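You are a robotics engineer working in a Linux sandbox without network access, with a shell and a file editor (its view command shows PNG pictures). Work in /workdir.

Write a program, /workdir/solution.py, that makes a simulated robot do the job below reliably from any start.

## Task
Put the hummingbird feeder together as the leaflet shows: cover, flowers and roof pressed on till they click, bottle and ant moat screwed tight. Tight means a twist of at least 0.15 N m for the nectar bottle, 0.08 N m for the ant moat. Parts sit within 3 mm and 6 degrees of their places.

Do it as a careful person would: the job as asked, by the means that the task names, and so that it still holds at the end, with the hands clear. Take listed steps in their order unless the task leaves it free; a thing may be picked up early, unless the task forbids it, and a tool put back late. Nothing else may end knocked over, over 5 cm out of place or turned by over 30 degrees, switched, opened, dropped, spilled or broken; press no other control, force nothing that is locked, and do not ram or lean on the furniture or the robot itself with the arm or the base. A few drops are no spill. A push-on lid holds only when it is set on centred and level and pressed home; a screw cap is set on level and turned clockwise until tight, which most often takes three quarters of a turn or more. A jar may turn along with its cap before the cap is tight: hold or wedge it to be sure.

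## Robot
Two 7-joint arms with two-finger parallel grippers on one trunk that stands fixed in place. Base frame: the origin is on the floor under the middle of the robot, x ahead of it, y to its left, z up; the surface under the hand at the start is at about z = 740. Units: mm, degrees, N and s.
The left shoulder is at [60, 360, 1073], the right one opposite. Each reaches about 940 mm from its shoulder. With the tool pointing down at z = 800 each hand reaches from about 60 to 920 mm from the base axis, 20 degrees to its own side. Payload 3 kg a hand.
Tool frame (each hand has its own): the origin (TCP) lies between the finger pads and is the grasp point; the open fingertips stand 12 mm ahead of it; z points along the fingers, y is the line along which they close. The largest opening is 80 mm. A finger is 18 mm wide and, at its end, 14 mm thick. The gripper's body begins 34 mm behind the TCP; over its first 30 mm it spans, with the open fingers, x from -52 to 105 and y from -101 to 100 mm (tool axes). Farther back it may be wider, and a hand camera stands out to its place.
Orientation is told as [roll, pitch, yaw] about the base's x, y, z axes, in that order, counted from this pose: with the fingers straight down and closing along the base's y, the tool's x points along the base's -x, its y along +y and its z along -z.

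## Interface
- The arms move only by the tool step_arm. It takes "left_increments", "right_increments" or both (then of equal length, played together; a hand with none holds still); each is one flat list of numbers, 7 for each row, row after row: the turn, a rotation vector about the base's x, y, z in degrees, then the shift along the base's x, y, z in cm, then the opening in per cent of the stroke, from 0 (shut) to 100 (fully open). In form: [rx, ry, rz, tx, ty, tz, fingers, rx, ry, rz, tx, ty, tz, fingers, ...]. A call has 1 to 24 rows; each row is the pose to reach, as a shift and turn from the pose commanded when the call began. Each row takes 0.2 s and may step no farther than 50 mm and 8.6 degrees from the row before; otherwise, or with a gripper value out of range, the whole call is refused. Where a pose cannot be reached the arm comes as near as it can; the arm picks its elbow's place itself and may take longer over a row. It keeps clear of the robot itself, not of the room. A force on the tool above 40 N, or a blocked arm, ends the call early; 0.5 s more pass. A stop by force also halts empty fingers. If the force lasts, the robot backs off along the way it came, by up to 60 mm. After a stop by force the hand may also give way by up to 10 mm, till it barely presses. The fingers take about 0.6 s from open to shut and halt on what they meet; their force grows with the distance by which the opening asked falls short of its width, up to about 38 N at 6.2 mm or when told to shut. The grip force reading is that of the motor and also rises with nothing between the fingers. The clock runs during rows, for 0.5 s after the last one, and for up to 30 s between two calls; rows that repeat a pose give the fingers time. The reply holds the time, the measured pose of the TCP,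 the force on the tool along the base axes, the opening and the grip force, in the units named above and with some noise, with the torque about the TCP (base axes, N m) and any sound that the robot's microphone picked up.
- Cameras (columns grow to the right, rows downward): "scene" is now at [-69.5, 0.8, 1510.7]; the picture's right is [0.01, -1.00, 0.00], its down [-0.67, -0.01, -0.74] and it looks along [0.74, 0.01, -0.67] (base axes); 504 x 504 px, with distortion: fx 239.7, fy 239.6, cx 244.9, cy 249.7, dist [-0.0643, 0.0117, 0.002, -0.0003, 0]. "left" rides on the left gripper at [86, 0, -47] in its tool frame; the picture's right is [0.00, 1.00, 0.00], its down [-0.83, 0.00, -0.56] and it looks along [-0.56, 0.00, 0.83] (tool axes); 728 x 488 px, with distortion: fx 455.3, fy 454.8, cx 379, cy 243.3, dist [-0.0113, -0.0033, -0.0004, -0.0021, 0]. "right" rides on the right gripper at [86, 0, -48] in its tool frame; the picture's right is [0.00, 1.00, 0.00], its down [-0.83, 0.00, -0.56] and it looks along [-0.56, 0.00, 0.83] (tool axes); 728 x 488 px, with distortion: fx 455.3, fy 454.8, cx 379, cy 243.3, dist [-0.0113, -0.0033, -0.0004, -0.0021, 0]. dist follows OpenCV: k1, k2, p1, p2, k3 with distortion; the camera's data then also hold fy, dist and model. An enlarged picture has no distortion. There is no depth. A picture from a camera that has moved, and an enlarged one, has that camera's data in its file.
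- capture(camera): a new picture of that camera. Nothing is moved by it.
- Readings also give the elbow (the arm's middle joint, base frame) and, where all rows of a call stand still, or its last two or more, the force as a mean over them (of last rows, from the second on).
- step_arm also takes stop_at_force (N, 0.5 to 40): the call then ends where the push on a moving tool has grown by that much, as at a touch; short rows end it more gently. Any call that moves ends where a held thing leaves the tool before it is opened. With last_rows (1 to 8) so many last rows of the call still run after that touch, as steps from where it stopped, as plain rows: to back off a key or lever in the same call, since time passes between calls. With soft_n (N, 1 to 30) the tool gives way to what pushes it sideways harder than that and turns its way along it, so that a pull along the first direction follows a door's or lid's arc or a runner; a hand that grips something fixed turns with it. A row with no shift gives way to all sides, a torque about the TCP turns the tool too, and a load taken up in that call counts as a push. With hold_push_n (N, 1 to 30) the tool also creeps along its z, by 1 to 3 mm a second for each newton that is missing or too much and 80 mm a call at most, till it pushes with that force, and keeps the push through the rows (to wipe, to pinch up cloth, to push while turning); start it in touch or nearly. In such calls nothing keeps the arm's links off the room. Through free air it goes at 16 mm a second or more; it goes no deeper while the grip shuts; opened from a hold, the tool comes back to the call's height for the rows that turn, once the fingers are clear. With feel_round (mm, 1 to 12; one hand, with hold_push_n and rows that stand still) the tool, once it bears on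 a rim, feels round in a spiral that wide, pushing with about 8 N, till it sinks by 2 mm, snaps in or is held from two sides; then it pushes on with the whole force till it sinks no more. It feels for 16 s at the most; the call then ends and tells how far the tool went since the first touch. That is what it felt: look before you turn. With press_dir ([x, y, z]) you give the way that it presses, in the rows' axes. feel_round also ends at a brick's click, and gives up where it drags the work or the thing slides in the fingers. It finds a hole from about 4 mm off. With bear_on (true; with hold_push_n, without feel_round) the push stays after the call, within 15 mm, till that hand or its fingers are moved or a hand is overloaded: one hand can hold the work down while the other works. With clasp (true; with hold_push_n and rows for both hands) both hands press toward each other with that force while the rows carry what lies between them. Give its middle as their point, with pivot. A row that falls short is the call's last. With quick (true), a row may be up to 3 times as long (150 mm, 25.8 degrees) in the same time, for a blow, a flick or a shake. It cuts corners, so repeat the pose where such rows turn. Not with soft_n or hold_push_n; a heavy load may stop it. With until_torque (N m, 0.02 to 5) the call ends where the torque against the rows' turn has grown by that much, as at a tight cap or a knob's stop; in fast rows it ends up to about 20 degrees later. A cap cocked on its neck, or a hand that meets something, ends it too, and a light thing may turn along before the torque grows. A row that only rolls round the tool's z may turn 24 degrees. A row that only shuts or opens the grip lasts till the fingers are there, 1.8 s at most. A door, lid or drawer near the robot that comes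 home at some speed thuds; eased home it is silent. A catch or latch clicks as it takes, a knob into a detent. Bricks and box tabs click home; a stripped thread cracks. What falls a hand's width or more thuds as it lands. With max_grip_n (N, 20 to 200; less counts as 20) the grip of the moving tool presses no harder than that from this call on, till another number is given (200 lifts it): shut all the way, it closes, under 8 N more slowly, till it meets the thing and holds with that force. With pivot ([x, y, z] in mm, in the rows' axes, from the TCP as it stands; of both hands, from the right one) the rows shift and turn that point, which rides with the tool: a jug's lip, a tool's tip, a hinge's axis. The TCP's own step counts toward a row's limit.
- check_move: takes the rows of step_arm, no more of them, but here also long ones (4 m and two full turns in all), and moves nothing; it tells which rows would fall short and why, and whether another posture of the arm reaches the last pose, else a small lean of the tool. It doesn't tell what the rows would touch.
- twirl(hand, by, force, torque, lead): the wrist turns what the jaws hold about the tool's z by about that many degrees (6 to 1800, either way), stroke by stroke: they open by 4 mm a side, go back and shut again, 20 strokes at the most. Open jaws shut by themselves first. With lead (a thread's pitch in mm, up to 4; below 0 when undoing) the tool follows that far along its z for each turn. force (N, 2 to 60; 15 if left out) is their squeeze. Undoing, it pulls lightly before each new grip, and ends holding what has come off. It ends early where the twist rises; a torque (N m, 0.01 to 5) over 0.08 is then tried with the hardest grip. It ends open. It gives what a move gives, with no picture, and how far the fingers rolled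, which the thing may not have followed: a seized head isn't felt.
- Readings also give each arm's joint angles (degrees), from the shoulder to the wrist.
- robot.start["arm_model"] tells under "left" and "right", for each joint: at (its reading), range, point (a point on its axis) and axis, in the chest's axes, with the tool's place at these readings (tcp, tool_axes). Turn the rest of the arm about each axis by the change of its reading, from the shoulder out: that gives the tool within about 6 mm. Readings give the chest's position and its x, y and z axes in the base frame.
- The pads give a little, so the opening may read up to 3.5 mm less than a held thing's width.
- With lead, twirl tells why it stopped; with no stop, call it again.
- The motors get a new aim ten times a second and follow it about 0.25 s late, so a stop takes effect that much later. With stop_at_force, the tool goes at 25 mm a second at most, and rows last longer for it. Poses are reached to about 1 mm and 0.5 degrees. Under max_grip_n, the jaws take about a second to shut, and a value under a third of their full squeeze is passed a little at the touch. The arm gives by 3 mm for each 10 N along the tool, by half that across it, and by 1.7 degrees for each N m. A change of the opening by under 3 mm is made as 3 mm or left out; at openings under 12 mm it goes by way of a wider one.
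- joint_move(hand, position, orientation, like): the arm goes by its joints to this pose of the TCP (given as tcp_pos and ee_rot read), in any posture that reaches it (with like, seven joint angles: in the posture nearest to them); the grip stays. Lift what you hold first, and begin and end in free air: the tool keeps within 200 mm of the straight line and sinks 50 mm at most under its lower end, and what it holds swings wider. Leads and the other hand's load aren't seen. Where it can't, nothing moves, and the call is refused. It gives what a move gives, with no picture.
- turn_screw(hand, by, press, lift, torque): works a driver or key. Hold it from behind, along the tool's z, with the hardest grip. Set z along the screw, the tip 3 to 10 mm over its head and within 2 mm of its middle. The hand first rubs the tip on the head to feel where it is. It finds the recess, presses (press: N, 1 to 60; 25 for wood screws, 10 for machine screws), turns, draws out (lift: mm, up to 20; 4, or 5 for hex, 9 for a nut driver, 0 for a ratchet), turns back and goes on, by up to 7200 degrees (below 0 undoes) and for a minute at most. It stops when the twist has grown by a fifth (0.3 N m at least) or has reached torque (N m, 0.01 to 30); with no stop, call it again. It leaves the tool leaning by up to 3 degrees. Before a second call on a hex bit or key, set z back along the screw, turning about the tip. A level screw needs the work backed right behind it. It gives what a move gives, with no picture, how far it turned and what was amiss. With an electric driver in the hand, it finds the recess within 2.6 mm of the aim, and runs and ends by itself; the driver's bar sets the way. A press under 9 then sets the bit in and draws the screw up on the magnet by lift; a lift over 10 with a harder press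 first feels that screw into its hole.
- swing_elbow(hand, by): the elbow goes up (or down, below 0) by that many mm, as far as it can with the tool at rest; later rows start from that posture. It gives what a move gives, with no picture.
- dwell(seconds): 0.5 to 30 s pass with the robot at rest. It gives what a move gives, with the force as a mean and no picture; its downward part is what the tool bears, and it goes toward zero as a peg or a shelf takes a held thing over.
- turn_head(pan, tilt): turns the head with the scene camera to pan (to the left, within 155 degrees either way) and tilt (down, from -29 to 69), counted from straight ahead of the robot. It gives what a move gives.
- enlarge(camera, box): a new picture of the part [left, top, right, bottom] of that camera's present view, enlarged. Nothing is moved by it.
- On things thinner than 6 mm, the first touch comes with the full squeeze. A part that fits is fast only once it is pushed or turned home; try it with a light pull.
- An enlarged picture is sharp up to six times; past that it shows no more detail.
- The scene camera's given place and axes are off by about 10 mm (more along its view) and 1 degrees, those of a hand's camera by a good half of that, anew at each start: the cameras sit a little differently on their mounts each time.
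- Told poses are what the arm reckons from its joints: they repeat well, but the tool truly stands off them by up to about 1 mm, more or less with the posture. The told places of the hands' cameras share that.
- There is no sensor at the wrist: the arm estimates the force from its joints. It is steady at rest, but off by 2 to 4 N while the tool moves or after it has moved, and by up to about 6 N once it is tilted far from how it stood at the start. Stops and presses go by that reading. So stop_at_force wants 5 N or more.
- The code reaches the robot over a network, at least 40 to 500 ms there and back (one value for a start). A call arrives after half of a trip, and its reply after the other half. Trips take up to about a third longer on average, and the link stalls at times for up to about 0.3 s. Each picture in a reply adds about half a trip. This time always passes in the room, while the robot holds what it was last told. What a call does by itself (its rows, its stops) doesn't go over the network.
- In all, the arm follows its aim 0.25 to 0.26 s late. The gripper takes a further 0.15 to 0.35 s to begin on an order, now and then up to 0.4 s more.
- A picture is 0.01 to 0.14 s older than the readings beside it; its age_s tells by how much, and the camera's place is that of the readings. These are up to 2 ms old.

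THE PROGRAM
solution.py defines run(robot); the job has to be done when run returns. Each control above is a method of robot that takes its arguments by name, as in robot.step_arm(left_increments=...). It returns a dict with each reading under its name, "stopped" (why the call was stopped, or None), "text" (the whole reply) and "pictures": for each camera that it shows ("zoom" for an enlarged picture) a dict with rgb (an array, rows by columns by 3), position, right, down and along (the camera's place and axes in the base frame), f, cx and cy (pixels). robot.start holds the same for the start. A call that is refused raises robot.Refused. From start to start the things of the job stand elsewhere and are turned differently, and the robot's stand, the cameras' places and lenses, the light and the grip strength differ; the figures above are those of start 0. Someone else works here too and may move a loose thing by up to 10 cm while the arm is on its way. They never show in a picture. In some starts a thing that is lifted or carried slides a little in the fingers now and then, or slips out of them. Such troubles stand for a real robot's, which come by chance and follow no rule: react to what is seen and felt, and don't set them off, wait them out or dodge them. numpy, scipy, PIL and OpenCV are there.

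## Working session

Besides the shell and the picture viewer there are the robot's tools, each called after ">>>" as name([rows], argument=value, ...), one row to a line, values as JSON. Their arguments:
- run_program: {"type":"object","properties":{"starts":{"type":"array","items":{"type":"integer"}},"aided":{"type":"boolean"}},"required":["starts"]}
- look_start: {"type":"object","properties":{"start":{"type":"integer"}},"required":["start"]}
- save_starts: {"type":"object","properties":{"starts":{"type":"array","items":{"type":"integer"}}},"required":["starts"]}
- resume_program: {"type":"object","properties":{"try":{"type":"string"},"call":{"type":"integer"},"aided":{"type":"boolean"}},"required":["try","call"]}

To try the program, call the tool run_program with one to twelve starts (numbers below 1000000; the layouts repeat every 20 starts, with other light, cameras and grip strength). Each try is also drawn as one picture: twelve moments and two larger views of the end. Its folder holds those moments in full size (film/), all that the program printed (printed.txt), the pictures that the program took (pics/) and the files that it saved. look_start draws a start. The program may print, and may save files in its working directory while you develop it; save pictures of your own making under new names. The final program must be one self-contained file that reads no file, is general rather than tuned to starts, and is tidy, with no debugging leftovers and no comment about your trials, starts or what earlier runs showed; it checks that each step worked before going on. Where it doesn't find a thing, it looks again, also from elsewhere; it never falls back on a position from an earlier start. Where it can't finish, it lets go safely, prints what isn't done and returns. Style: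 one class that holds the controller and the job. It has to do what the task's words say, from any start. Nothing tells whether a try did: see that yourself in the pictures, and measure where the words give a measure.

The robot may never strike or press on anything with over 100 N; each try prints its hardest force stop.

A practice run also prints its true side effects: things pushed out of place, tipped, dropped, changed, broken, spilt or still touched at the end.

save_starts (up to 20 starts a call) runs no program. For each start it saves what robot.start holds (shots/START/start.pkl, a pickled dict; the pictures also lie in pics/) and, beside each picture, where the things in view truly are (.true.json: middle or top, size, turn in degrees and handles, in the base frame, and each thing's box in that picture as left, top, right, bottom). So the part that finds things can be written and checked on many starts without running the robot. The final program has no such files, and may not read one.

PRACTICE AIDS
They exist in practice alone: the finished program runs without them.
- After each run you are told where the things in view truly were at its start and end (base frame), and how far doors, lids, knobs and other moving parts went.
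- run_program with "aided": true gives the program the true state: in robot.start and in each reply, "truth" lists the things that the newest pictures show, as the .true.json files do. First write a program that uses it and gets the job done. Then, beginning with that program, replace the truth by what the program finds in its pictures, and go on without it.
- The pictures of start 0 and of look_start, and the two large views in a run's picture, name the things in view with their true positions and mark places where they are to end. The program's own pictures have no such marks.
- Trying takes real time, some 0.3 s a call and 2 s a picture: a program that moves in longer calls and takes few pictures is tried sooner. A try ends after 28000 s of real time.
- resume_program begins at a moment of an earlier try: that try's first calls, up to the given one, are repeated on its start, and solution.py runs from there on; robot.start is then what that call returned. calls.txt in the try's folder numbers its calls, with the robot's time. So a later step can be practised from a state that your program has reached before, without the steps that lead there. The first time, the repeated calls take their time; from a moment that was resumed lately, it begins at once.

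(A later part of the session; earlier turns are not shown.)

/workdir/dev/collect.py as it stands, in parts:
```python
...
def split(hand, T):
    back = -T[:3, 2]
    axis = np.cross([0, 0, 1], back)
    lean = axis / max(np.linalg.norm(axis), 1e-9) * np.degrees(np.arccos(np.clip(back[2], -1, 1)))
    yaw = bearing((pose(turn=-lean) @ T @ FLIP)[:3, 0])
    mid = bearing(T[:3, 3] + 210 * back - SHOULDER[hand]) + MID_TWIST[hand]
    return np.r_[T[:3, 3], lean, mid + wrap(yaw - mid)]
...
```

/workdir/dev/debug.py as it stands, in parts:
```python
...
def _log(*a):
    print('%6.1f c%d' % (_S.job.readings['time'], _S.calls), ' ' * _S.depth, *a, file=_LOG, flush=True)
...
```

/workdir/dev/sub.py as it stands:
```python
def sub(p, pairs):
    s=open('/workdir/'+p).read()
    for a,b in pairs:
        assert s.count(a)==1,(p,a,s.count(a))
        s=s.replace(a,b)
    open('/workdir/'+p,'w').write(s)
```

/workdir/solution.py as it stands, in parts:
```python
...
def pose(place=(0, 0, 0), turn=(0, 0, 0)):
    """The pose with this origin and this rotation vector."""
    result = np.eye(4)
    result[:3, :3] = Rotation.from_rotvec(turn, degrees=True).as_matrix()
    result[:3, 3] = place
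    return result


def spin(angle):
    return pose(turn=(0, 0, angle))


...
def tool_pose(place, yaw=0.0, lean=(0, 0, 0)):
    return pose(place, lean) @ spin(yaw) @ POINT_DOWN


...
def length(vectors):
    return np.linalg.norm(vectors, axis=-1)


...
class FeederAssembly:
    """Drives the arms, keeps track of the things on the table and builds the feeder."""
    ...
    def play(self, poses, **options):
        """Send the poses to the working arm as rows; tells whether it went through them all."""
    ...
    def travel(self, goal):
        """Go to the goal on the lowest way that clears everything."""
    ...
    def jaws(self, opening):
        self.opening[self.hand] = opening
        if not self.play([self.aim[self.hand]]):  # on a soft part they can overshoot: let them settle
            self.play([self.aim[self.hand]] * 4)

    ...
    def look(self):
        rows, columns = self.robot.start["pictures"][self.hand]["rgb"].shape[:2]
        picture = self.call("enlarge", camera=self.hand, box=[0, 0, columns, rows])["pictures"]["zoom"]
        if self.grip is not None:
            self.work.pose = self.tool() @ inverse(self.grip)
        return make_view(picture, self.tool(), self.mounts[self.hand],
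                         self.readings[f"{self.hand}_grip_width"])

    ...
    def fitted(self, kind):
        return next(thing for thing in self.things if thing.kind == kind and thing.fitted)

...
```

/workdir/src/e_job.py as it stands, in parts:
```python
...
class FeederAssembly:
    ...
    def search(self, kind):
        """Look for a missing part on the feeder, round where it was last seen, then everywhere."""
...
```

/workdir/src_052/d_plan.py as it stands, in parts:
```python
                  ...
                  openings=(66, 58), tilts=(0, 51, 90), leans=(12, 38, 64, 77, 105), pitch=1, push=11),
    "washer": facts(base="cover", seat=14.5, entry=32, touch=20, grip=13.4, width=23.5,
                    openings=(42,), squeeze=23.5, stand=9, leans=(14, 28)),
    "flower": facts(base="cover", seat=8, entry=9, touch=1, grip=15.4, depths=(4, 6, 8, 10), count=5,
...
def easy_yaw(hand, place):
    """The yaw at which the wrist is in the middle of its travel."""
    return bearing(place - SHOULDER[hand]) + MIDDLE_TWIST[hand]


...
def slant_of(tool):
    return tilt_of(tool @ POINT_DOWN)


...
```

>>> run_program(starts=[151,152,153,154,155,156,157,158,168,159,160,161])

```text
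start 151: the program ran to its end; ended at 1466 s after 555 calls; force stops 0; side effects: none; picture: runs/053_start151/film.png
truly, at the start (base frame, mm): feeder basin middle [816.0, 240.0, 757.0], turned 95.0 degrees; perch ring middle [742.0, 639.0, 757.0], turned -106.0 degrees; neck washer middle [634.0, 519.0, 754.0], turned -106.0 degrees; feeder cover middle [770.0, 42.0, 762.0], turned -96.0 degrees; feeder flower middle [648.0, 91.0, 759.0], turned -96.0 degrees; feeder flower middle [658.0, -15.0, 756.0], turned -19.0 degrees; feeder flower middle [571.0, -95.0, 751.0], turned 45.0 degrees; feeder flower middle [637.0, -77.0, 759.0], turned -27.0 degrees; feeder flower middle [626.0, -132.0, 759.0], turned -4.0 degrees; nectar bottle middle [775.0, -69.0, 808.0], turned -96.0 degrees; copper roof middle [754.0, 484.0, 769.0], turned -106.0 degrees; ant moat middle [708.0, -133.0, 775.0], turned -96.0 degrees; flower tray middle [718.0, -29.0, 751.0], turned -96.0 degrees; perch tray middle [729.0, 595.0, 748.0], turned -106.0 degrees
truly, at the end (base frame, mm): feeder basin middle [440.0, 59.0, 757.0], turned 53.0 degrees; perch ring middle [440.0, 60.0, 756.0], turned -155.0 degrees; neck washer middle [450.0, 77.0, 803.0], turned 156.0 degrees; feeder cover middle [440.0, 59.0, 786.0], turned -101.0 degrees; feeder flower middle [435.0, 99.0, 788.0], turned -61.0 degrees; feeder flower middle [400.0, 67.0, 788.0], turned -28.0 degrees; feeder flower middle [467.0, 30.0, 788.0], turned 5.0 degrees; feeder flower middle [476.0, 76.0, 788.0], turned -69.0 degrees; feeder flower middle [421.0, 24.0, 788.0], turned 35.0 degrees; nectar bottle middle [775.0, -69.0, 808.0], turned -96.0 degrees; copper roof middle [754.0, 484.0, 769.0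], turned -106.0 degrees; ant moat middle [708.0, -133.0, 775.0], turned -96.0 degrees
Mishap: the arm was stopped on its way.
Mishap: the basin is not where it was seen.
Mishap: the arm was stopped on its way.
Mishap: the arm was stopped on its way.
Mishap: no washer is to be seen.
Mishap: the washer is not where it was seen.
Mishap: there is no way to take hold of the washer.
Mishap: the washer is not where it was seen.
Mishap: the washer is not where it was seen.
Mishap: no washer is to be seen.
Mishap: the washer is not where it was seen.
Mishap: the washer is not where it was seen.
Mishap: there is no way to take hold of the washer.
Mishap: the washer is not where it was seen.
Mishap: the washer is not where it was seen.
Mishap: no washer is to be seen.
Mishap: the washer is not where it was seen.
Not done: washer, bottle, roof, moat.

start 152: the program ran to its end; ended at 1043 s after 498 calls; force stops 0; side effects: none; picture: runs/053_start152/film.png
truly, at the start (base frame, mm): feeder basin middle [611.0, 276.0, 757.0], turned -59.0 degrees; perch ring middle [628.0, 642.0, 757.0], turned -95.0 degrees; neck washer middle [546.0, 503.0, 754.0], turned -95.0 degrees; feeder cover middle [655.0, 45.0, 762.0], turned -90.0 degrees; feeder flower middle [528.0, 82.0, 759.0], turned -90.0 degrees; feeder flower middle [474.0, -73.0, 752.0], turned 142.0 degrees; feeder flower middle [522.0, 4.0, 756.0], turned -129.0 degrees; feeder flower middle [534.0, -86.0, 759.0], turned -21.0 degrees; feeder flower middle [528.0, -142.0, 759.0], turned 2.0 degrees; nectar bottle middle [670.0, -65.0, 808.0], turned -90.0 degrees; copper roof middle [671.0, 493.0, 769.0], turned -95.0 degrees; ant moat middle [610.0, -135.0, 775.0], turned -90.0 degrees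; flower tray middle [610.0, -30.0, 751.0], turned -90.0 degrees; perch tray middle [624.0, 597.0, 748.0], turned -95.0 degrees
truly, at the end (base frame, mm): feeder basin middle [419.0, 219.0, 757.0], turned -174.0 degrees; perch ring middle [421.0, 218.0, 756.0], turned -84.0 degrees; neck washer middle [419.0, 219.0, 784.0], turned -157.0 degrees; feeder cover middle [419.0, 219.0, 786.0], turned -115.0 degrees; feeder flower middle [424.0, 259.0, 788.0], turned -85.0 degrees; feeder flower middle [383.0, 236.0, 788.0], turned -145.0 degrees; feeder flower middle [439.0, 184.0, 788.0], turned -80.0 degrees; feeder flower middle [392.0, 190.0, 788.0], turned -83.0 degrees; nectar bottle middle [419.0, 219.0, 851.0], turned -165.0 degrees; copper roof middle [419.0, 219.0, 928.0], turned -47.0 degrees; ant moat middle [419.0, 219.0, 970.0], turned 48.0 degrees; perch tray middle [624.0, 597.0, 748.0], turned -95.0 degrees
Mishap: the cover is not where it was seen.
The feeder is assembled.

start 153: the program ran to its end; ended at 1096 s after 522 calls; force stops 0; side effects: none; picture: runs/053_start153/film.png
truly, at the start (base frame, mm): feeder basin middle [708.0, 57.0, 757.0], turned 123.0 degrees; perch ring middle [740.0, 399.0, 757.0], turned -92.0 degrees; neck washer middle [666.0, 256.0, 754.0], turned -92.0 degrees; feeder cover middle [755.0, -155.0, 762.0], turned -90.0 degrees; feeder flower middle [628.0, -118.0, 759.0], turned -90.0 degrees; feeder flower middle [634.0, -174.0, 759.0], turned -67.0 degrees; feeder flower middle [518.0, -222.0, 752.0], turned -72.0 degrees; feeder flower middle [508.0, -131.0, 752.0], turned -118.0 degrees; feeder flower middle [628.0, -342.0, 759.0], turned 2.0 degrees; nectar bottle middle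 [770.0, -265.0, 808.0], turned -90.0 degrees; copper roof middle [791.0, 252.0, 769.0], turned -92.0 degrees; ant moat middle [710.0, -335.0, 775.0], turned -90.0 degrees; perch tray middle [739.0, 354.0, 748.0], turned -92.0 degrees; flower tray middle [710.0, -230.0, 751.0], turned -90.0 degrees
truly, at the end (base frame, mm): feeder basin middle [497.0, 62.0, 757.0], turned -174.0 degrees; perch ring middle [496.0, 61.0, 756.0], turned 61.0 degrees; neck washer middle [496.0, 62.0, 785.0], turned 174.0 degrees; feeder cover middle [497.0, 62.0, 786.0], turned 129.0 degrees; feeder flower middle [482.0, 99.0, 788.0], turned 130.0 degrees; feeder flower middle [530.0, 41.0, 788.0], turned -158.0 degrees; feeder flower middle [457.0, 60.0, 788.0], turned 51.0 degrees; feeder flower middle [487.0, 23.0, 788.0], turned 106.0 degrees; feeder flower middle [528.0, 87.0, 788.0], turned -164.0 degrees; nectar bottle middle [497.0, 62.0, 851.0], turned 36.0 degrees; copper roof middle [497.0, 62.0, 928.0], turned 18.0 degrees; ant moat middle [497.0, 62.0, 970.0], turned 85.0 degrees; yellow t-shirt middle [660.0, 702.0, 762.0], its own corners (two of the hem, then the upper outer ends) [[683.0, 651.0, 743.0], [654.0, 706.0, 742.0], [722.0, 734.0, 741.0], [545.0, 658.0, 741.0]], the middle of its top edge [625.0, 747.0, 742.0], 22% lying open
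Mishap: the ring is not where it was seen.
Mishap: the fingers did not get the washer.
The feeder is assembled.

start 154: the program ran to its end; ended at 1095 s after 505 calls; force stops 0; side effects: none; picture: runs/053_start154/film.png
truly, at the start (base frame, mm): feeder basin middle [716.0, 257.0, 757.0], turned -72.0 degrees; perch ring middle [683.0, 622.0, 757.0], turned -97.0 degrees; neck washer middle [596.0, 486.0, 754.0], turned -97.0 degrees; feeder cover middle [732.0, 40.0, 762.0], turned -92.0 degrees; feeder flower middle [606.0, 82.0, 759.0], turned -92.0 degrees; feeder flower middle [570.0, -10.0, 756.0], turned 43.0 degrees; feeder flower middle [456.0, 19.0, 752.0], turned -75.0 degrees; feeder flower middle [580.0, -93.0, 756.0], turned 99.0 degrees; feeder flower middle [598.0, -142.0, 759.0], turned 0.0 degrees; nectar bottle middle [743.0, -71.0, 808.0], turned -92.0 degrees; copper roof middle [720.0, 471.0, 769.0], turned -97.0 degrees; ant moat middle [680.0, -138.0, 775.0], turned -92.0 degrees; flower tray middle [684.0, -33.0, 751.0], turned -92.0 degrees; perch tray middle [677.0, 577.0, 748.0], turned -97.0 degrees
truly, at the end (base frame, mm): feeder basin middle [449.0, 193.0, 757.0], turned -6.0 degrees; perch ring middle [448.0, 193.0, 756.0], turned 75.0 degrees; neck washer middle [448.0, 191.0, 785.0], turned 173.0 degrees; feeder cover middle [449.0, 193.0, 786.0], turned 83.0 degrees; feeder flower middle [456.0, 153.0, 788.0], turned 114.0 degrees; feeder flower middle [488.0, 188.0, 788.0], turned -59.0 degrees; feeder flower middle [414.0, 173.0, 788.0], turned -161.0 degrees; feeder flower middle [465.0, 229.0, 788.0], turned -158.0 degrees; feeder flower middle [419.0, 220.0, 788.0], turned -96.0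 degrees; nectar bottle middle [449.0, 193.0, 851.0], turned 33.0 degrees; copper roof middle [449.0, 193.0, 928.0], turned 4.0 degrees; ant moat middle [449.0, 193.0, 970.0], turned 69.0 degrees; perch tray middle [677.0, 577.0, 748.0], turned -97.0 degrees
Mishap: the fingers did not get the ring.
Mishap: the fingers did not get the washer.
The feeder is assembled.

start 155: the program ran to its end; ended at 1060 s after 495 calls; force stops 0; side effects: none; picture: runs/053_start155/film.png
truly, at the start (base frame, mm): feeder basin middle [649.0, 86.0, 757.0], turned 18.0 degrees; perch ring middle [638.0, 425.0, 757.0], turned -92.0 degrees; neck washer middle [564.0, 282.0, 754.0], turned -92.0 degrees; feeder cover middle [678.0, -106.0, 762.0], turned -92.0 degrees; feeder flower middle [552.0, -65.0, 759.0], turned -92.0 degrees; feeder flower middle [404.0, -221.0, 752.0], turned -47.0 degrees; feeder flower middle [529.0, -231.0, 755.0], turned 101.0 degrees; feeder flower middle [411.0, -77.0, 752.0], turned -53.0 degrees; feeder flower middle [545.0, -289.0, 759.0], turned 0.0 degrees; nectar bottle middle [690.0, -217.0, 808.0], turned -92.0 degrees; copper roof middle [689.0, 278.0, 769.0], turned -92.0 degrees; ant moat middle [628.0, -285.0, 775.0], turned -92.0 degrees; perch tray middle [637.0, 380.0, 748.0], turned -92.0 degrees; flower tray middle [631.0, -180.0, 751.0], turned -92.0 degrees; feeder leaflet middle [915.0, 31.0, 873.0], turned -99.0 degrees
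truly, at the end (base frame, mm): feeder basin middle [496.0, 74.0, 757.0], turned -90.0 degrees; perch ring middle [497.0, 74.0, 756.0], turned -111.0 degrees; feeder cover middle [496.0, 74.0, 786.0], turned -80.0 degrees; feeder flower middle [490.0, 34.0, 788.0], turned -14.0 degrees; feeder flower middle [477.0, 109.0, 788.0], turned -11.0 degrees; feeder flower middle [532.0, 57.0, 788.0], turned 65.0 degrees; feeder flower middle [523.0, 103.0, 788.0], turned -87.0 degrees; feeder flower middle [456.0, 67.0, 788.0], turned -35.0 degrees; nectar bottle middle [496.0, 74.0, 851.0], turned -144.0 degrees; copper roof middle [496.0, 74.0, 928.0], turned 16.0 degrees; ant moat middle [496.0, 74.0, 970.0], turned 81.0 degrees; yellow t-shirt middle [560.0, 752.0, 762.0], its own corners (two of the hem, then the upper outer ends) [[583.0, 701.0, 743.0], [554.0, 756.0, 742.0], [622.0, 784.0, 741.0], [445.0, 708.0, 741.0]], the middle of its top edge [525.0, 797.0, 742.0], 22% lying open
The feeder is assembled.

start 156: the program ran to its end; ended at 1114 s after 510 calls; force stops 0; side effects: none; picture: runs/053_start156/film.png
truly, at the start (base frame, mm): feeder basin middle [631.0, 116.0, 757.0], turned -124.0 degrees; perch ring middle [616.0, 450.0, 757.0], turned -96.0 degrees; neck washer middle [530.0, 314.0, 754.0], turned -96.0 degrees; feeder cover middle [655.0, -155.0, 762.0], turned -90.0 degrees; feeder flower middle [528.0, -118.0, 759.0], turned -90.0 degrees; feeder flower middle [454.0, -305.0, 751.0], turned -93.0 degrees; feeder flower middle [458.0, -120.0, 751.0], turned -87.0 degrees; feeder flower middle [406.0, -186.0, 752.0], turned -48.0 degrees; feeder flower middle [528.0, -342.0, 759.0], turned 2.0 degrees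; nectar bottle middle [670.0, -265.0, 808.0], turned -90.0 degrees; copper roof middle [655.0, 300.0, 769.0], turned -96.0 degrees; ant moat middle [610.0, -335.0, 775.0], turned -90.0 degrees; flower tray middle [610.0, -230.0, 751.0], turned -90.0 degrees; perch tray middle [611.0, 405.0, 748.0], turned -96.0 degrees
truly, at the end (base frame, mm): feeder basin middle [492.0, 72.0, 757.0], turned 110.0 degrees; perch ring middle [493.0, 73.0, 756.0], turned -127.0 degrees; neck washer middle [493.0, 73.0, 784.0], turned 176.0 degrees; feeder cover middle [492.0, 72.0, 786.0], turned -48.0 degrees; feeder flower middle [501.0, 111.0, 788.0], turned -55.0 degrees; feeder flower middle [509.0, 35.0, 788.0], turned -160.0 degrees; feeder flower middle [463.0, 45.0, 788.0], turned 160.0 degrees; feeder flower middle [532.0, 76.0, 788.0], turned -91.0 degrees; feeder flower middle [458.0, 92.0, 788.0], turned 90.0 degrees; nectar bottle middle [492.0, 72.0, 851.0], turned -137.0 degrees; copper roof middle [492.0, 72.0, 928.0], turned 16.0 degrees; ant moat middle [492.0, 72.0, 970.0], turned 86.0 degrees; yellow t-shirt middle [560.0, 702.0, 762.0], its own corners (two of the hem, then the upper outer ends) [[583.0, 651.0, 743.0], [554.0, 706.0, 742.0], [622.0, 734.0, 741.0], [445.0, 658.0, 741.0]], the middle of its top edge [525.0, 747.0, 742.0], 22% lying open; perch tray middle [611.0, 405.0, 748.0], turned -96.0 degrees
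Mishap: the fingers did not get the washer.
The feeder is assembled.

start 157: the program ran to its end; ended at 1191 s after 535 calls; force stops 0; side effects: none; picture: runs/053_start157/film.png
truly, at the start (base frame, mm): feeder basin middle [581.0, 138.0, 757.0], turned -156.0 degrees; perch ring middle [611.0, 507.0, 757.0], turned -98.0 degrees; neck washer middle [521.0, 373.0, 754.0], turned -98.0 degrees; feeder cover middle [663.0, -51.0, 762.0], turned -90.0 degrees; feeder flower middle [536.0, -14.0, 759.0], turned -90.0 degrees; feeder flower middle [524.0, -92.0, 756.0], turned -13.0 degrees; feeder flower middle [379.0, -22.0, 752.0], turned 154.0 degrees; feeder flower middle [523.0, -193.0, 756.0], turned 13.0 degrees; feeder flower middle [535.0, -238.0, 759.0], turned 2.0 degrees; nectar bottle middle [677.0, -161.0, 808.0], turned -90.0 degrees; copper roof middle [645.0, 356.0, 769.0], turned -98.0 degrees; ant moat middle [617.0, -231.0, 775.0], turned -90.0 degrees; flower tray middle [617.0, -126.0, 751.0], turned -90.0 degrees; perch tray middle [604.0, 462.0, 748.0], turned -98.0 degrees
truly, at the end (base frame, mm): feeder basin middle [493.0, 125.0, 757.0], turned 85.0 degrees; perch ring middle [494.0, 125.0, 756.0], turned -126.0 degrees; neck washer middle [492.0, 125.0, 785.0], turned -135.0 degrees; feeder cover middle [493.0, 125.0, 786.0], turned -83.0 degrees; feeder flower middle [528.0, 106.0, 788.0], turned -76.0 degrees; feeder flower middle [475.0, 161.0, 788.0], turned 32.0 degrees; feeder flower middle [522.0, 153.0, 788.0], turned 127.0 degrees; feeder flower middle [485.0, 86.0, 788.0], turned 61.0 degrees; feeder flower middle [453.0, 120.0, 788.0], turned 7.0 degrees; nectar bottle middle [493.0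, 125.0, 851.0], turned -143.0 degrees; copper roof middle [493.0, 125.0, 928.0], turned 13.0 degrees; ant moat middle [493.0, 125.0, 970.0], turned 81.0 degrees; yellow t-shirt middle [560.0, 802.0, 762.0], its own corners (two of the hem, then the upper outer ends) [[583.0, 751.0, 743.0], [554.0, 806.0, 742.0], [622.0, 834.0, 741.0], [445.0, 758.0, 741.0]], the middle of its top edge [525.0, 847.0, 742.0], 22% lying open; perch tray middle [604.0, 462.0, 748.0], turned -98.0 degrees
Mishap: the arm was stopped on its way.
Mishap: the fingers met something at the flower.
Mishap: the fingers met something at the flower.
The feeder is assembled.

start 158: the program ran to its end; ended at 1003 s after 492 calls; force stops 0; side effects: none; picture: runs/053_start158/film.png
truly, at the start (base frame, mm): feeder basin middle [582.0, 135.0, 757.0], turned -144.0 degrees; perch ring middle [644.0, 545.0, 757.0], turned -99.0 degrees; neck washer middle [552.0, 413.0, 754.0], turned -99.0 degrees; feeder cover middle [655.0, -55.0, 762.0], turned -90.0 degrees; feeder flower middle [528.0, -18.0, 759.0], turned -90.0 degrees; feeder flower middle [464.0, -39.0, 751.0], turned -77.0 degrees; feeder flower middle [437.0, -145.0, 752.0], turned 137.0 degrees; feeder flower middle [550.0, -151.0, 756.0], turned 85.0 degrees; feeder flower middle [528.0, -242.0, 759.0], turned 2.0 degrees; nectar bottle middle [670.0, -165.0, 808.0], turned -90.0 degrees; copper roof middle [676.0, 394.0, 769.0], turned -99.0 degrees; ant moat middle [610.0, -235.0, 775.0], turned -90.0 degrees; flower tray middle [610.0, -130.0, 751.0], turned -90.0 degrees; perch tray middle [637.0, 501.0, 748.0], turned -99.0 degrees; feeder leaflet middle [953.0, 240.0, 873.0], turned -91.0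 degrees
truly, at the end (base frame, mm): feeder basin middle [463.0, 178.0, 757.0], turned 115.0 degrees; perch ring middle [464.0, 179.0, 756.0], turned -124.0 degrees; neck washer middle [463.0, 179.0, 784.0], turned -139.0 degrees; feeder cover middle [463.0, 178.0, 786.0], turned -76.0 degrees; feeder flower middle [500.0, 164.0, 788.0], turned -68.0 degrees; feeder flower middle [460.0, 139.0, 788.0], turned -151.0 degrees; feeder flower middle [489.0, 209.0, 788.0], turned 97.0 degrees; feeder flower middle [424.0, 169.0, 788.0], turned 9.0 degrees; feeder flower middle [442.0, 212.0, 788.0], turned 68.0 degrees; nectar bottle middle [463.0, 178.0, 851.0], turned -140.0 degrees; copper roof middle [463.0, 178.0, 928.0], turned 3.0 degrees; ant moat middle [463.0, 178.0, 970.0], turned 84.0 degrees; yellow t-shirt middle [560.0, 802.0, 762.0], its own corners (two of the hem, then the upper outer ends) [[583.0, 751.0, 743.0], [554.0, 806.0, 742.0], [622.0, 834.0, 741.0], [445.0, 758.0, 741.0]], the middle of its top edge [525.0, 847.0, 742.0], 22% lying open; perch tray middle [637.0, 501.0, 748.0], turned -99.0 degrees
The feeder is assembled.

start 168: the program ran to its end; ended at 1376 s after 541 calls; force stops 0; side effects: none; picture: runs/053_start168/film.png
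truly, at the start (base frame, mm): feeder basin middle [763.0, 211.0, 757.0], turned 38.0 degrees; perch ring middle [724.0, 586.0, 757.0], turned -99.0 degrees; neck washer middle [633.0, 453.0, 754.0], turned -99.0 degrees; feeder cover middle [755.0, -5.0, 762.0], turned -90.0 degrees; feeder flower middle [628.0, 32.0, 759.0], turned -90.0 degrees; feeder flower middle [447.0, -35.0, 752.0], turned 142.0 degrees; feeder flower middle [607.0, -29.0, 756.0], turned 7.0 degrees; feeder flower middle [657.0, -123.0, 755.0], turned -10.0 degrees; feeder flower middle [628.0, -192.0, 759.0], turned 2.0 degrees; nectar bottle middle [770.0, -115.0, 808.0], turned -90.0 degrees; copper roof middle [756.0, 434.0, 769.0], turned -99.0 degrees; ant moat middle [710.0, -185.0, 775.0], turned -90.0 degrees; flower tray middle [710.0, -80.0, 751.0], turned -90.0 degrees; perch tray middle [717.0, 541.0, 748.0], turned -99.0 degrees
truly, at the end (base frame, mm): feeder basin middle [466.0, 140.0, 757.0], turned -82.0 degrees; perch ring middle [465.0, 139.0, 756.0], turned -117.0 degrees; neck washer middle [466.0, 140.0, 784.0], turned -168.0 degrees; feeder cover middle [466.0, 140.0, 786.0], turned -36.0 degrees; feeder flower middle [427.0, 152.0, 788.0], turned -1.0 degrees; feeder flower middle [489.0, 108.0, 788.0], turned -35.0 degrees; feeder flower middle [465.0, 180.0, 788.0], turned 119.0 degrees; feeder flower middle [442.0, 108.0, 788.0], turned -109.0 degrees; feeder flower middle [503.0, 153.0, 788.0], turned -4.0 degrees; nectar bottle middle [466.0, 140.0, 851.0], turned -153.0 degrees; copper roof middle [466.0, 140.0, 928.0], turned 6.0 degrees; ant moat middle [466.0, 140.0, 970.0], turned 92.0 degrees
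Mishap: the flower is not where it was seen.
Mishap: the flower needs another grip.
Mishap: the flower needs another grip.
The feeder is assembled.

start 159: the program ran to its end; ended at 1138 s after 512 calls; force stops 0; side effects: none; picture: runs/053_start159/film.png
truly, at the start (base frame, mm): feeder basin middle [629.0, 205.0, 757.0], turned -76.0 degrees; perch ring middle [625.0, 551.0, 757.0], turned -104.0 degrees; neck washer middle [523.0, 427.0, 754.0], turned -104.0 degrees; feeder cover middle [686.0, -17.0, 762.0], turned -98.0 degrees; feeder flower middle [565.0, 36.0, 759.0], turned -98.0 degrees; feeder flower middle [380.0, -47.0, 752.0], turned 7.0 degrees; feeder flower middle [534.0, -147.0, 755.0], turned 156.0 degrees; feeder flower middle [415.0, 26.0, 752.0], turned 95.0 degrees; feeder flower middle [535.0, -185.0, 759.0], turned -6.0 degrees; nectar bottle middle [686.0, -128.0, 808.0], turned -98.0 degrees; copper roof middle [644.0, 397.0, 769.0], turned -104.0 degrees; ant moat middle [617.0, -190.0, 775.0], turned -98.0 degrees; flower tray middle [631.0, -86.0, 751.0], turned -98.0 degrees; perch tray middle [615.0, 508.0, 748.0], turned -104.0 degrees
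truly, at the end (base frame, mm): feeder basin middle [444.0, 202.0, 757.0], turned 160.0 degrees; perch ring middle [445.0, 202.0, 756.0], turned -100.0 degrees; neck washer middle [444.0, 202.0, 785.0], turned -133.0 degrees; feeder cover middle [444.0, 202.0, 786.0], turned -118.0 degrees; feeder flower middle [409.0, 220.0, 788.0], turned 166.0 degrees; feeder flower middle [451.0, 241.0, 788.0], turned -14.0 degrees; feeder flower middle [462.0, 166.0, 788.0], turned 170.0 degrees; feeder flower middle [484.0, 208.0, 788.0], turned 141.0 degrees; feeder flower middle [416.0, 174.0, 788.0], turned -52.0 degrees; nectar bottle middle [444.0, 202.0, 851.0], turned -157.0 degrees; copper roof middle [444.0, 202.0, 928.0], turned 2.0 degrees; ant moat middle [444.0, 202.0, 970.0], turned 86.0 degrees; perch tray middle [615.0, 508.0, 748.0], turned -104.0 degrees; yellow t-shirt middle [560.0, 852.0, 762.0], its own corners (two of the hem, then the upper outer ends) [[583.0, 801.0, 743.0], [554.0, 856.0, 742.0], [622.0, 884.0, 741.0], [445.0, 808.0, 741.0]], the middle of its top edge [525.0, 897.0, 742.0], 22% lying open
Mishap: the flower needs another grip.
The feeder is assembled.

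start 160: the program ran to its end; ended at 1122 s after 523 calls; force stops 0; side effects: none; picture: runs/053_start160/film.png
truly, at the start (base frame, mm): feeder basin middle [689.0, 187.0, 757.0], turned -169.0 degrees; perch ring middle [701.0, 520.0, 757.0], turned -78.0 degrees; neck washer middle [662.0, 364.0, 754.0], turned -78.0 degrees; feeder cover middle [769.0, -64.0, 762.0], turned -96.0 degrees; feeder flower middle [647.0, -13.0, 759.0], turned -96.0 degrees; feeder flower middle [659.0, -88.0, 756.0], turned 50.0 degrees; feeder flower middle [518.0, -128.0, 752.0], turned -80.0 degrees; feeder flower middle [471.0, -43.0, 752.0], turned -101.0 degrees; feeder flower middle [623.0, -236.0, 759.0], turned -4.0 degrees; nectar bottle middle [772.0, -175.0, 808.0], turned -96.0 degrees; copper roof middle [784.0, 389.0, 769.0], turned -78.0 degrees; ant moat middle [705.0, -238.0, 775.0], turned -96.0 degrees; flower tray middle [716.0, -133.0, 751.0], turned -96.0 degrees; perch tray middle [710.0, 476.0, 748.0], turned -78.0 degrees
truly, at the end (base frame, mm): feeder basin middle [493.0, 137.0, 757.0], turned -97.0 degrees; perch ring middle [493.0, 136.0, 756.0], turned 86.0 degrees; neck washer middle [493.0, 137.0, 784.0], turned 55.0 degrees; feeder cover middle [493.0, 137.0, 786.0], turned 155.0 degrees; feeder flower middle [464.0, 164.0, 788.0], turned 155.0 degrees; feeder flower middle [510.0, 174.0, 788.0], turned -140.0 degrees; feeder flower middle [459.0, 118.0, 788.0], turned 77.0 degrees; feeder flower middle [501.0, 98.0, 788.0], turned 132.0 degrees; feeder flower middle [533.0, 133.0, 788.0], turned -61.0 degrees; nectar bottle middle [493.0, 137.0, 851.0], turned 38.0 degrees; copper roof middle [493.0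, 137.0, 928.0], turned 18.0 degrees; ant moat middle [493.0, 137.0, 970.0], turned 77.0 degrees; yellow t-shirt middle [660.0, 802.0, 762.0], its own corners (two of the hem, then the upper outer ends) [[683.0, 751.0, 743.0], [654.0, 806.0, 742.0], [722.0, 834.0, 741.0], [545.0, 758.0, 741.0]], the middle of its top edge [625.0, 847.0, 742.0], 22% lying open
The feeder is assembled.

start 161: the program ran to its end; ended at 1152 s after 494 calls; force stops 0; side effects: none; picture: runs/053_start161/film.png
truly, at the start (base frame, mm): feeder basin middle [621.0, 231.0, 757.0], turned -5.0 degrees; perch ring middle [627.0, 580.0, 757.0], turned -92.0 degrees; neck washer middle [553.0, 437.0, 754.0], turned -92.0 degrees; feeder cover middle [655.0, -5.0, 762.0], turned -90.0 degrees; feeder flower middle [528.0, 32.0, 759.0], turned -90.0 degrees; feeder flower middle [379.0, -65.0, 752.0], turned -34.0 degrees; feeder flower middle [351.0, -123.0, 752.0], turned 99.0 degrees; feeder flower middle [431.0, -30.0, 752.0], turned 178.0 degrees; feeder flower middle [528.0, -192.0, 759.0], turned 2.0 degrees; nectar bottle middle [670.0, -115.0, 808.0], turned -90.0 degrees; copper roof middle [678.0, 434.0, 769.0], turned -92.0 degrees; ant moat middle [610.0, -185.0, 775.0], turned -90.0 degrees; flower tray middle [610.0, -80.0, 751.0], turned -90.0 degrees; feeder leaflet middle [898.0, 200.0, 873.0], turned -84.0 degrees; perch tray middle [626.0, 535.0, 748.0], turned -92.0 degrees
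truly, at the end (base frame, mm): feeder basin middle [414.0, 187.0, 757.0], turned -134.0 degrees; perch ring middle [414.0, 186.0, 756.0], turned -100.0 degrees; neck washer middle [414.0, 188.0, 785.0], turned -145.0 degrees; feeder cover middle [414.0, 187.0, 786.0], turned -106.0 degrees; feeder flower middle [439.0, 156.0, 788.0], turned -33.0 degrees; feeder flower middle [376.0, 198.0, 788.0], turned 148.0 degrees; feeder flower middle [413.0, 227.0, 788.0], turned 142.0 degrees; feeder flower middle [392.0, 154.0, 788.0], turned 32.0 degrees; nectar bottle middle [414.0, 187.0, 851.0], turned -169.0 degrees; copper roof middle [414.0, 187.0, 928.0], turned -47.0 degrees; ant moat middle [414.0, 187.0, 970.0], turned 45.0 degrees; perch tray middle [626.0, 535.0, 748.0], turned -92.0 degrees
The feeder is assembled.
```

```bash
cd /workdir
ls runs/053_start151/ runs/053_start151/pics | head -12; ls runs/053_start151/pics | wc -l; grep -n enlarge runs/053_start151/calls.txt | awk '{print NR":"$1":"$2}' | sed -E 's/:[0-9]+:/:/' | sed -n 45,75p | tr '\n' ' '
```

```text
runs/053_start151/:
calls.txt
film
film.png
pics
printed.txt
solution.py

runs/053_start151/pics:
000_left.json
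000_left.png
000_right.json
354
45:169:385.3 46:171:391.2 47:177:402.9 48:184:414.9 49:187:425.2 50:189:430.9 51:195:441.7 52:202:453.5 53:204:462.9 54:206:468.0 55:208:473.5 56:210:479.0 57:216:492.2 58:223:504.8 59:231:518.0 60:234:527.5 61:236:529.8 62:245:544.2 63:247:549.6 64:249:556.8 65:251:560.4 66:254:568.4 67:257:576.7 68:259:582.6 69:262:589.7 70:264:599.8 71:269:612.1 72:272:622.5 73:275:628.0 74:277:644.1 75:279:650.8 
```

```bash
cd /workdir && ls runs/053_start151/pics | grep png | sed -n '60,80p' | tr '\n' ' '; python3 - <<'E'
import cv2,numpy as np,glob
fs=sorted(glob.glob('runs/053_start151/pics/*zoom*.png'))
print(len(fs))
ims=[]
for f in fs[59:75]:
    im=cv2.resize(cv2.imread(f),(364,244),interpolation=cv2.INTER_AREA); cv2.putText(im,f.split('/')[-1][:3],(4,18),0,.6,(255,255,255),2); ims.append(im)
cv2.imwrite('pics/a.png',np.vstack([np.hstack(ims[k:k+4]) for k in range(0,16,4)]))
E
```

```text
253_zoom.png 261_zoom.png 269_zoom.png 272_zoom.png 274_zoom.png 284_zoom.png 286_zoom.png 288_zoom.png 291_zoom.png 294_zoom.png 297_zoom.png 299_zoom.png 302_zoom.png 305_zoom.png 310_zoom.png 313_zoom.png 316_zoom.png 319_zoom.png 321_zoom.png 323_zoom.png 326_zoom.png 174
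```

View /workdir/pics/a.png

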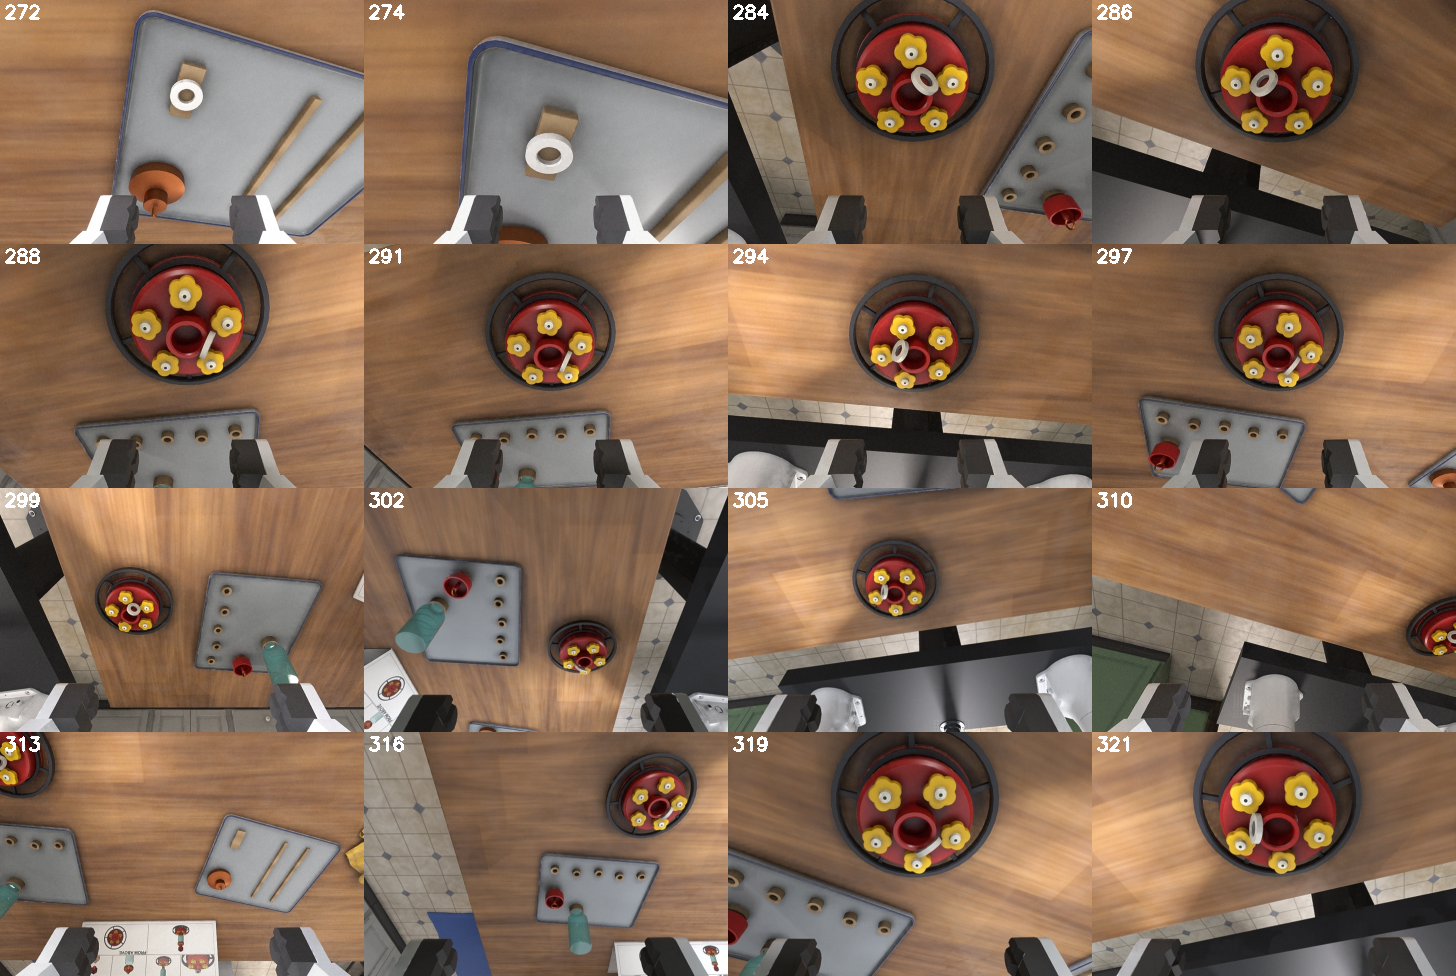

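```bash
cd /workdir && python3 - <<'E'
import glob,re
for d in sorted(glob.glob('runs/04[267]_start*')+glob.glob('runs/051_start*')):
    L=open(d+'/log.txt').read().split('\n'); step=None; out=[]
    for i,l in enumerate(L):
        if '=====' in l: step=l.split()[-1]
        if 'left the tool' in l:
            m=re.search(r'ARM \w+ \{.*?\} \[(.*?)\].* w ([\d.]+) .*row (\d+)',l)
            nxt=next((x for x in L[i+1:i+3] if 'FORGET' in x),None)
            out.append('%s z%s w%s r%s%s'%(step,m[1].split(',')[2].strip(),m[2],m[3],' LOST' if nxt else ''))
        elif 'RAISE' in l and ('did not get' in l or 'slipped' in l): out.append(step+' '+l.split("('")[1][:-2])
    if out: print(d[5:].replace('_start','_'),out)
E
```

```text
042_100 ['washer z765.7 w18.4 r1']
042_101 ['washer z766.2 w18.1 r1']
042_103 ['washer z868.7 w22.6 r10']
042_104 ['ring the fingers did not get the ring']
042_105 ['washer z765.5 w18.5 r1', 'washer the fingers did not get the washer', 'washer z765.2 w21.3 r1', 'washer z788.2 w22.4 r4']
042_106 ['washer z795.4 w22.1 r5']
046_112 ['washer z765.4 w19.7 r1 LOST', 'washer the fingers did not get the washer', 'washer z765.5 w23.2 r1']
046_113 ['washer z765.4 w23.4 r1']
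046_118 ['washer z765.4 w19.5 r1 LOST', 'washer the fingers did not get the washer']
046_119 ['washer z765.5 w23.9 r1']
046_120 ['washer z765.5 w20.7 r1']
046_125 ['washer z765.5 w23.6 r1', 'roof z809.6 w0.0 r5 LOST']
046_126 ['basin z798.5 w0.0 r5 LOST']
047_127 ['basin z797.0 w0.0 r5 LOST']
047_130 ['washer z765.1 w24.3 r1']
047_133 ['washer z766.0 w23.4 r1']
047_136 ['ring z837.0 w0.0 r7 LOST']
047_137 ['washer z765.5 w20.1 r1']
051_142 ['washer z767.6 w23.4 r1']
051_146 ['flower z784.6 w0.0 r15 LOST', 'washer z765.6 w18.4 r1', 'washer z796.1 w23.0 r5 LOST']
```

```bash
cd /workdir && python3 - <<'E'
exec(open('dev/sub.py').read())
sub('src/d_plan.py',[('''entry=32, touch=20, grip=13.4, width=23.5,
                    openings=(42,), squeeze=23.5, stand=9, leans=(14, 28)),''','''entry=32, touch=20, grip=7.4, depths=(6,), width=23.5,
                    openings=(42, 34), squeeze=23.5, stand=9, leans=(28, 14, 44, 60, 76)),''')])
E
cat > dev/dropw.sh <<'E'
#!/bin/bash
# dev/dropw.sh RUN CALL "[(r,angle),...]" : resume at the washer step, dropping the washer over the feeder (development only)
cd /workdir; dev/resume.sh $1 $2; cat >> solution.py <<P

_DROPS = $3
ATTEMPTS = 8 * len(_DROPS)
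_hover = FeederAssembly.hover
def _hover2(self):
    if self.work.kind == 'washer' and _DROPS and slant_of(self.grip) < 13:
        r, a = _DROPS.pop(0); _log('INJECT drop', r, a); print('DROP', r, a)
        at = self.fitted('cover').pose[:3, 3] + spin(a)[:3, 0] * r; at[2] = 872
        self.travel(tool_pose(at, easy_yaw(self.hand, at)))
        keep = self.opening[self.hand]
        self.jaws(34); self.play([self.aim[self.hand]] * 6); self.jaws(keep)
        self.look(); o = [o for o in _S.truth if o['name'] == 'neck washer']
        if o: print('  landed r%.0f z%.0f T%.0f' % (length((o[0]['centre'] - at + spin(a)[:3, 0] * r)[:2]), o[0]['centre'][2], o[0]['tilt'])); _log('LANDED', o[0]['centre'], o[0]['tilt'])
        raise RuntimeError('injected drop')
    return _hover(self)
FeederAssembly.hover = _hover2
_co0 = FeederAssembly.carry_out
def _co1(self, step, *a):
    return False if a and a[0] == 'bottle' else _co0(self, step, *a)
FeederAssembly.carry_out = _co1
P
E
chmod +x dev/dropw.sh; grep "===== lay_in washer" runs/051_start1{39,40,44,47,50}/log.txt; dev/dropw.sh 051_start140 $(grep "===== lay_in washer" runs/051_start140/log.txt | grep -o ' c[0-9]*' | tr -d ' c') "[(24,24),(30,100),(45,200),(22,300),(55,60),(70,170)]"
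```

```text
runs/051_start139/log.txt: 424.1 c200  ===== lay_in washer
runs/051_start140/log.txt: 391.5 c192  ===== lay_in washer
runs/051_start144/log.txt: 449.5 c192  ===== lay_in washer
runs/051_start147/log.txt: 382.9 c184  ===== lay_in washer
runs/051_start150/log.txt: 453.6 c194  ===== lay_in washer
1717 solution.py
```

>>> resume_program(try="051_start140", call=192, aided=true)

```text
start 140: the program ran to its end; ended at 4049 s after 1095 calls; force stops 0; side effects: none; picture: runs/054_start140/film.png
truly, at the start (base frame, mm): feeder basin middle [689.0, 187.0, 757.0], turned -169.0 degrees; perch ring middle [701.0, 520.0, 757.0], turned -78.0 degrees; neck washer middle [662.0, 364.0, 754.0], turned -78.0 degrees; feeder cover middle [769.0, -64.0, 762.0], turned -96.0 degrees; feeder flower middle [647.0, -13.0, 759.0], turned -96.0 degrees; feeder flower middle [659.0, -88.0, 756.0], turned 50.0 degrees; feeder flower middle [518.0, -128.0, 752.0], turned -80.0 degrees; feeder flower middle [471.0, -43.0, 752.0], turned -101.0 degrees; feeder flower middle [623.0, -236.0, 759.0], turned -4.0 degrees; nectar bottle middle [772.0, -175.0, 808.0], turned -96.0 degrees; copper roof middle [784.0, 389.0, 769.0], turned -78.0 degrees; ant moat middle [705.0, -238.0, 775.0], turned -96.0 degrees; flower tray middle [716.0, -133.0, 751.0], turned -96.0 degrees
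truly, at the end (base frame, mm): feeder basin middle [481.0, 123.0, 757.0], turned 57.0 degrees; perch ring middle [481.0, 124.0, 756.0], turned -127.0 degrees; neck washer middle [407.0, 127.0, 753.0], turned 150.0 degrees; feeder cover middle [481.0, 123.0, 786.0], turned -49.0 degrees; feeder flower middle [497.0, 86.0, 788.0], turned -47.0 degrees; feeder flower middle [451.0, 97.0, 788.0], turned 17.0 degrees; feeder flower middle [490.0, 162.0, 788.0], turned -36.0 degrees; feeder flower middle [521.0, 126.0, 788.0], turned -163.0 degrees; feeder flower middle [447.0, 144.0, 788.0], turned 95.0 degrees; nectar bottle middle [772.0, -175.0, 808.0], turned -96.0 degrees; copper roof middle [784.0, 389.0, 769.0], turned -78.0 degrees; ant moat middle [705.0, -238.0, 775.0], turned -96.0 degrees; yellow t-shirt middle [660.0, 802.0, 762.0], its own corners (two of the hem, then the upper outer ends) [[683.0, 751.0, 743.0], [654.0, 806.0, 742.0], [722.0, 834.0, 741.0], [545.0, 758.0, 741.0]], the middle of its top edge [625.0, 847.0, 742.0], 22% lying open
DROP 24 24
  landed r24 z804 T26
Mishap: injected drop.
Mishap: the arm was stopped on its way.
Mishap: the arm was stopped on its way.
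DROP 30 100
  landed r25 z804 T26
Mishap: injected drop.
DROP 45 200
  landed r75 z753 T62
Mishap: injected drop.
Mishap: the washer is not where it was seen.
Mishap: the washer is not where it was seen.
Mishap: the washer is not where it was seen.
Mishap: no washer is to be seen.
Mishap: no washer is to be seen.
Mishap: the washer is not where it was seen.
Mishap: the washer is not where it was seen.
Mishap: the washer is not where it was seen.
Mishap: no washer is to be seen.
Mishap: the washer is not where it was seen.
Mishap: no washer is to be seen.
Mishap: the washer is not where it was seen.
Mishap: no washer is to be seen.
Mishap: the washer is not where it was seen.
Mishap: no washer is to be seen.
Mishap: no washer is to be seen.
Mishap: no washer is to be seen.
Mishap: no washer is to be seen.
Mishap: no washer is to be seen.
Mishap: no washer is to be seen.
Mishap: no washer is to be seen.
Mishap: no washer is to be seen.
Mishap: no washer is to be seen.
Mishap: no washer is to be seen.
Mishap: the washer is not where it was seen.
Mishap: no washer is to be seen.
Mishap: no washer is to be seen.
Mishap: no washer is to be seen.
Mishap: no washer is to be seen.
Mishap: no washer is to be seen.
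Mishap: no washer is to be seen.
Mishap: no washer is to be seen.
Mishap: no washer is to be seen.
Mishap: no washer is to be seen.
Mishap: no washer is to be seen.
Mishap: no washer is to be seen.
Mishap: no washer is to be seen.
Mishap: the washer is not where it was seen.
Mishap: no washer is to be seen.
Mishap: no washer is to be seen.
Mishap: no washer is to be seen.
Mishap: no washer is to be seen.
Mishap: the washer is not where it was seen.
Not done: washer, bottle, roof, moat.
```

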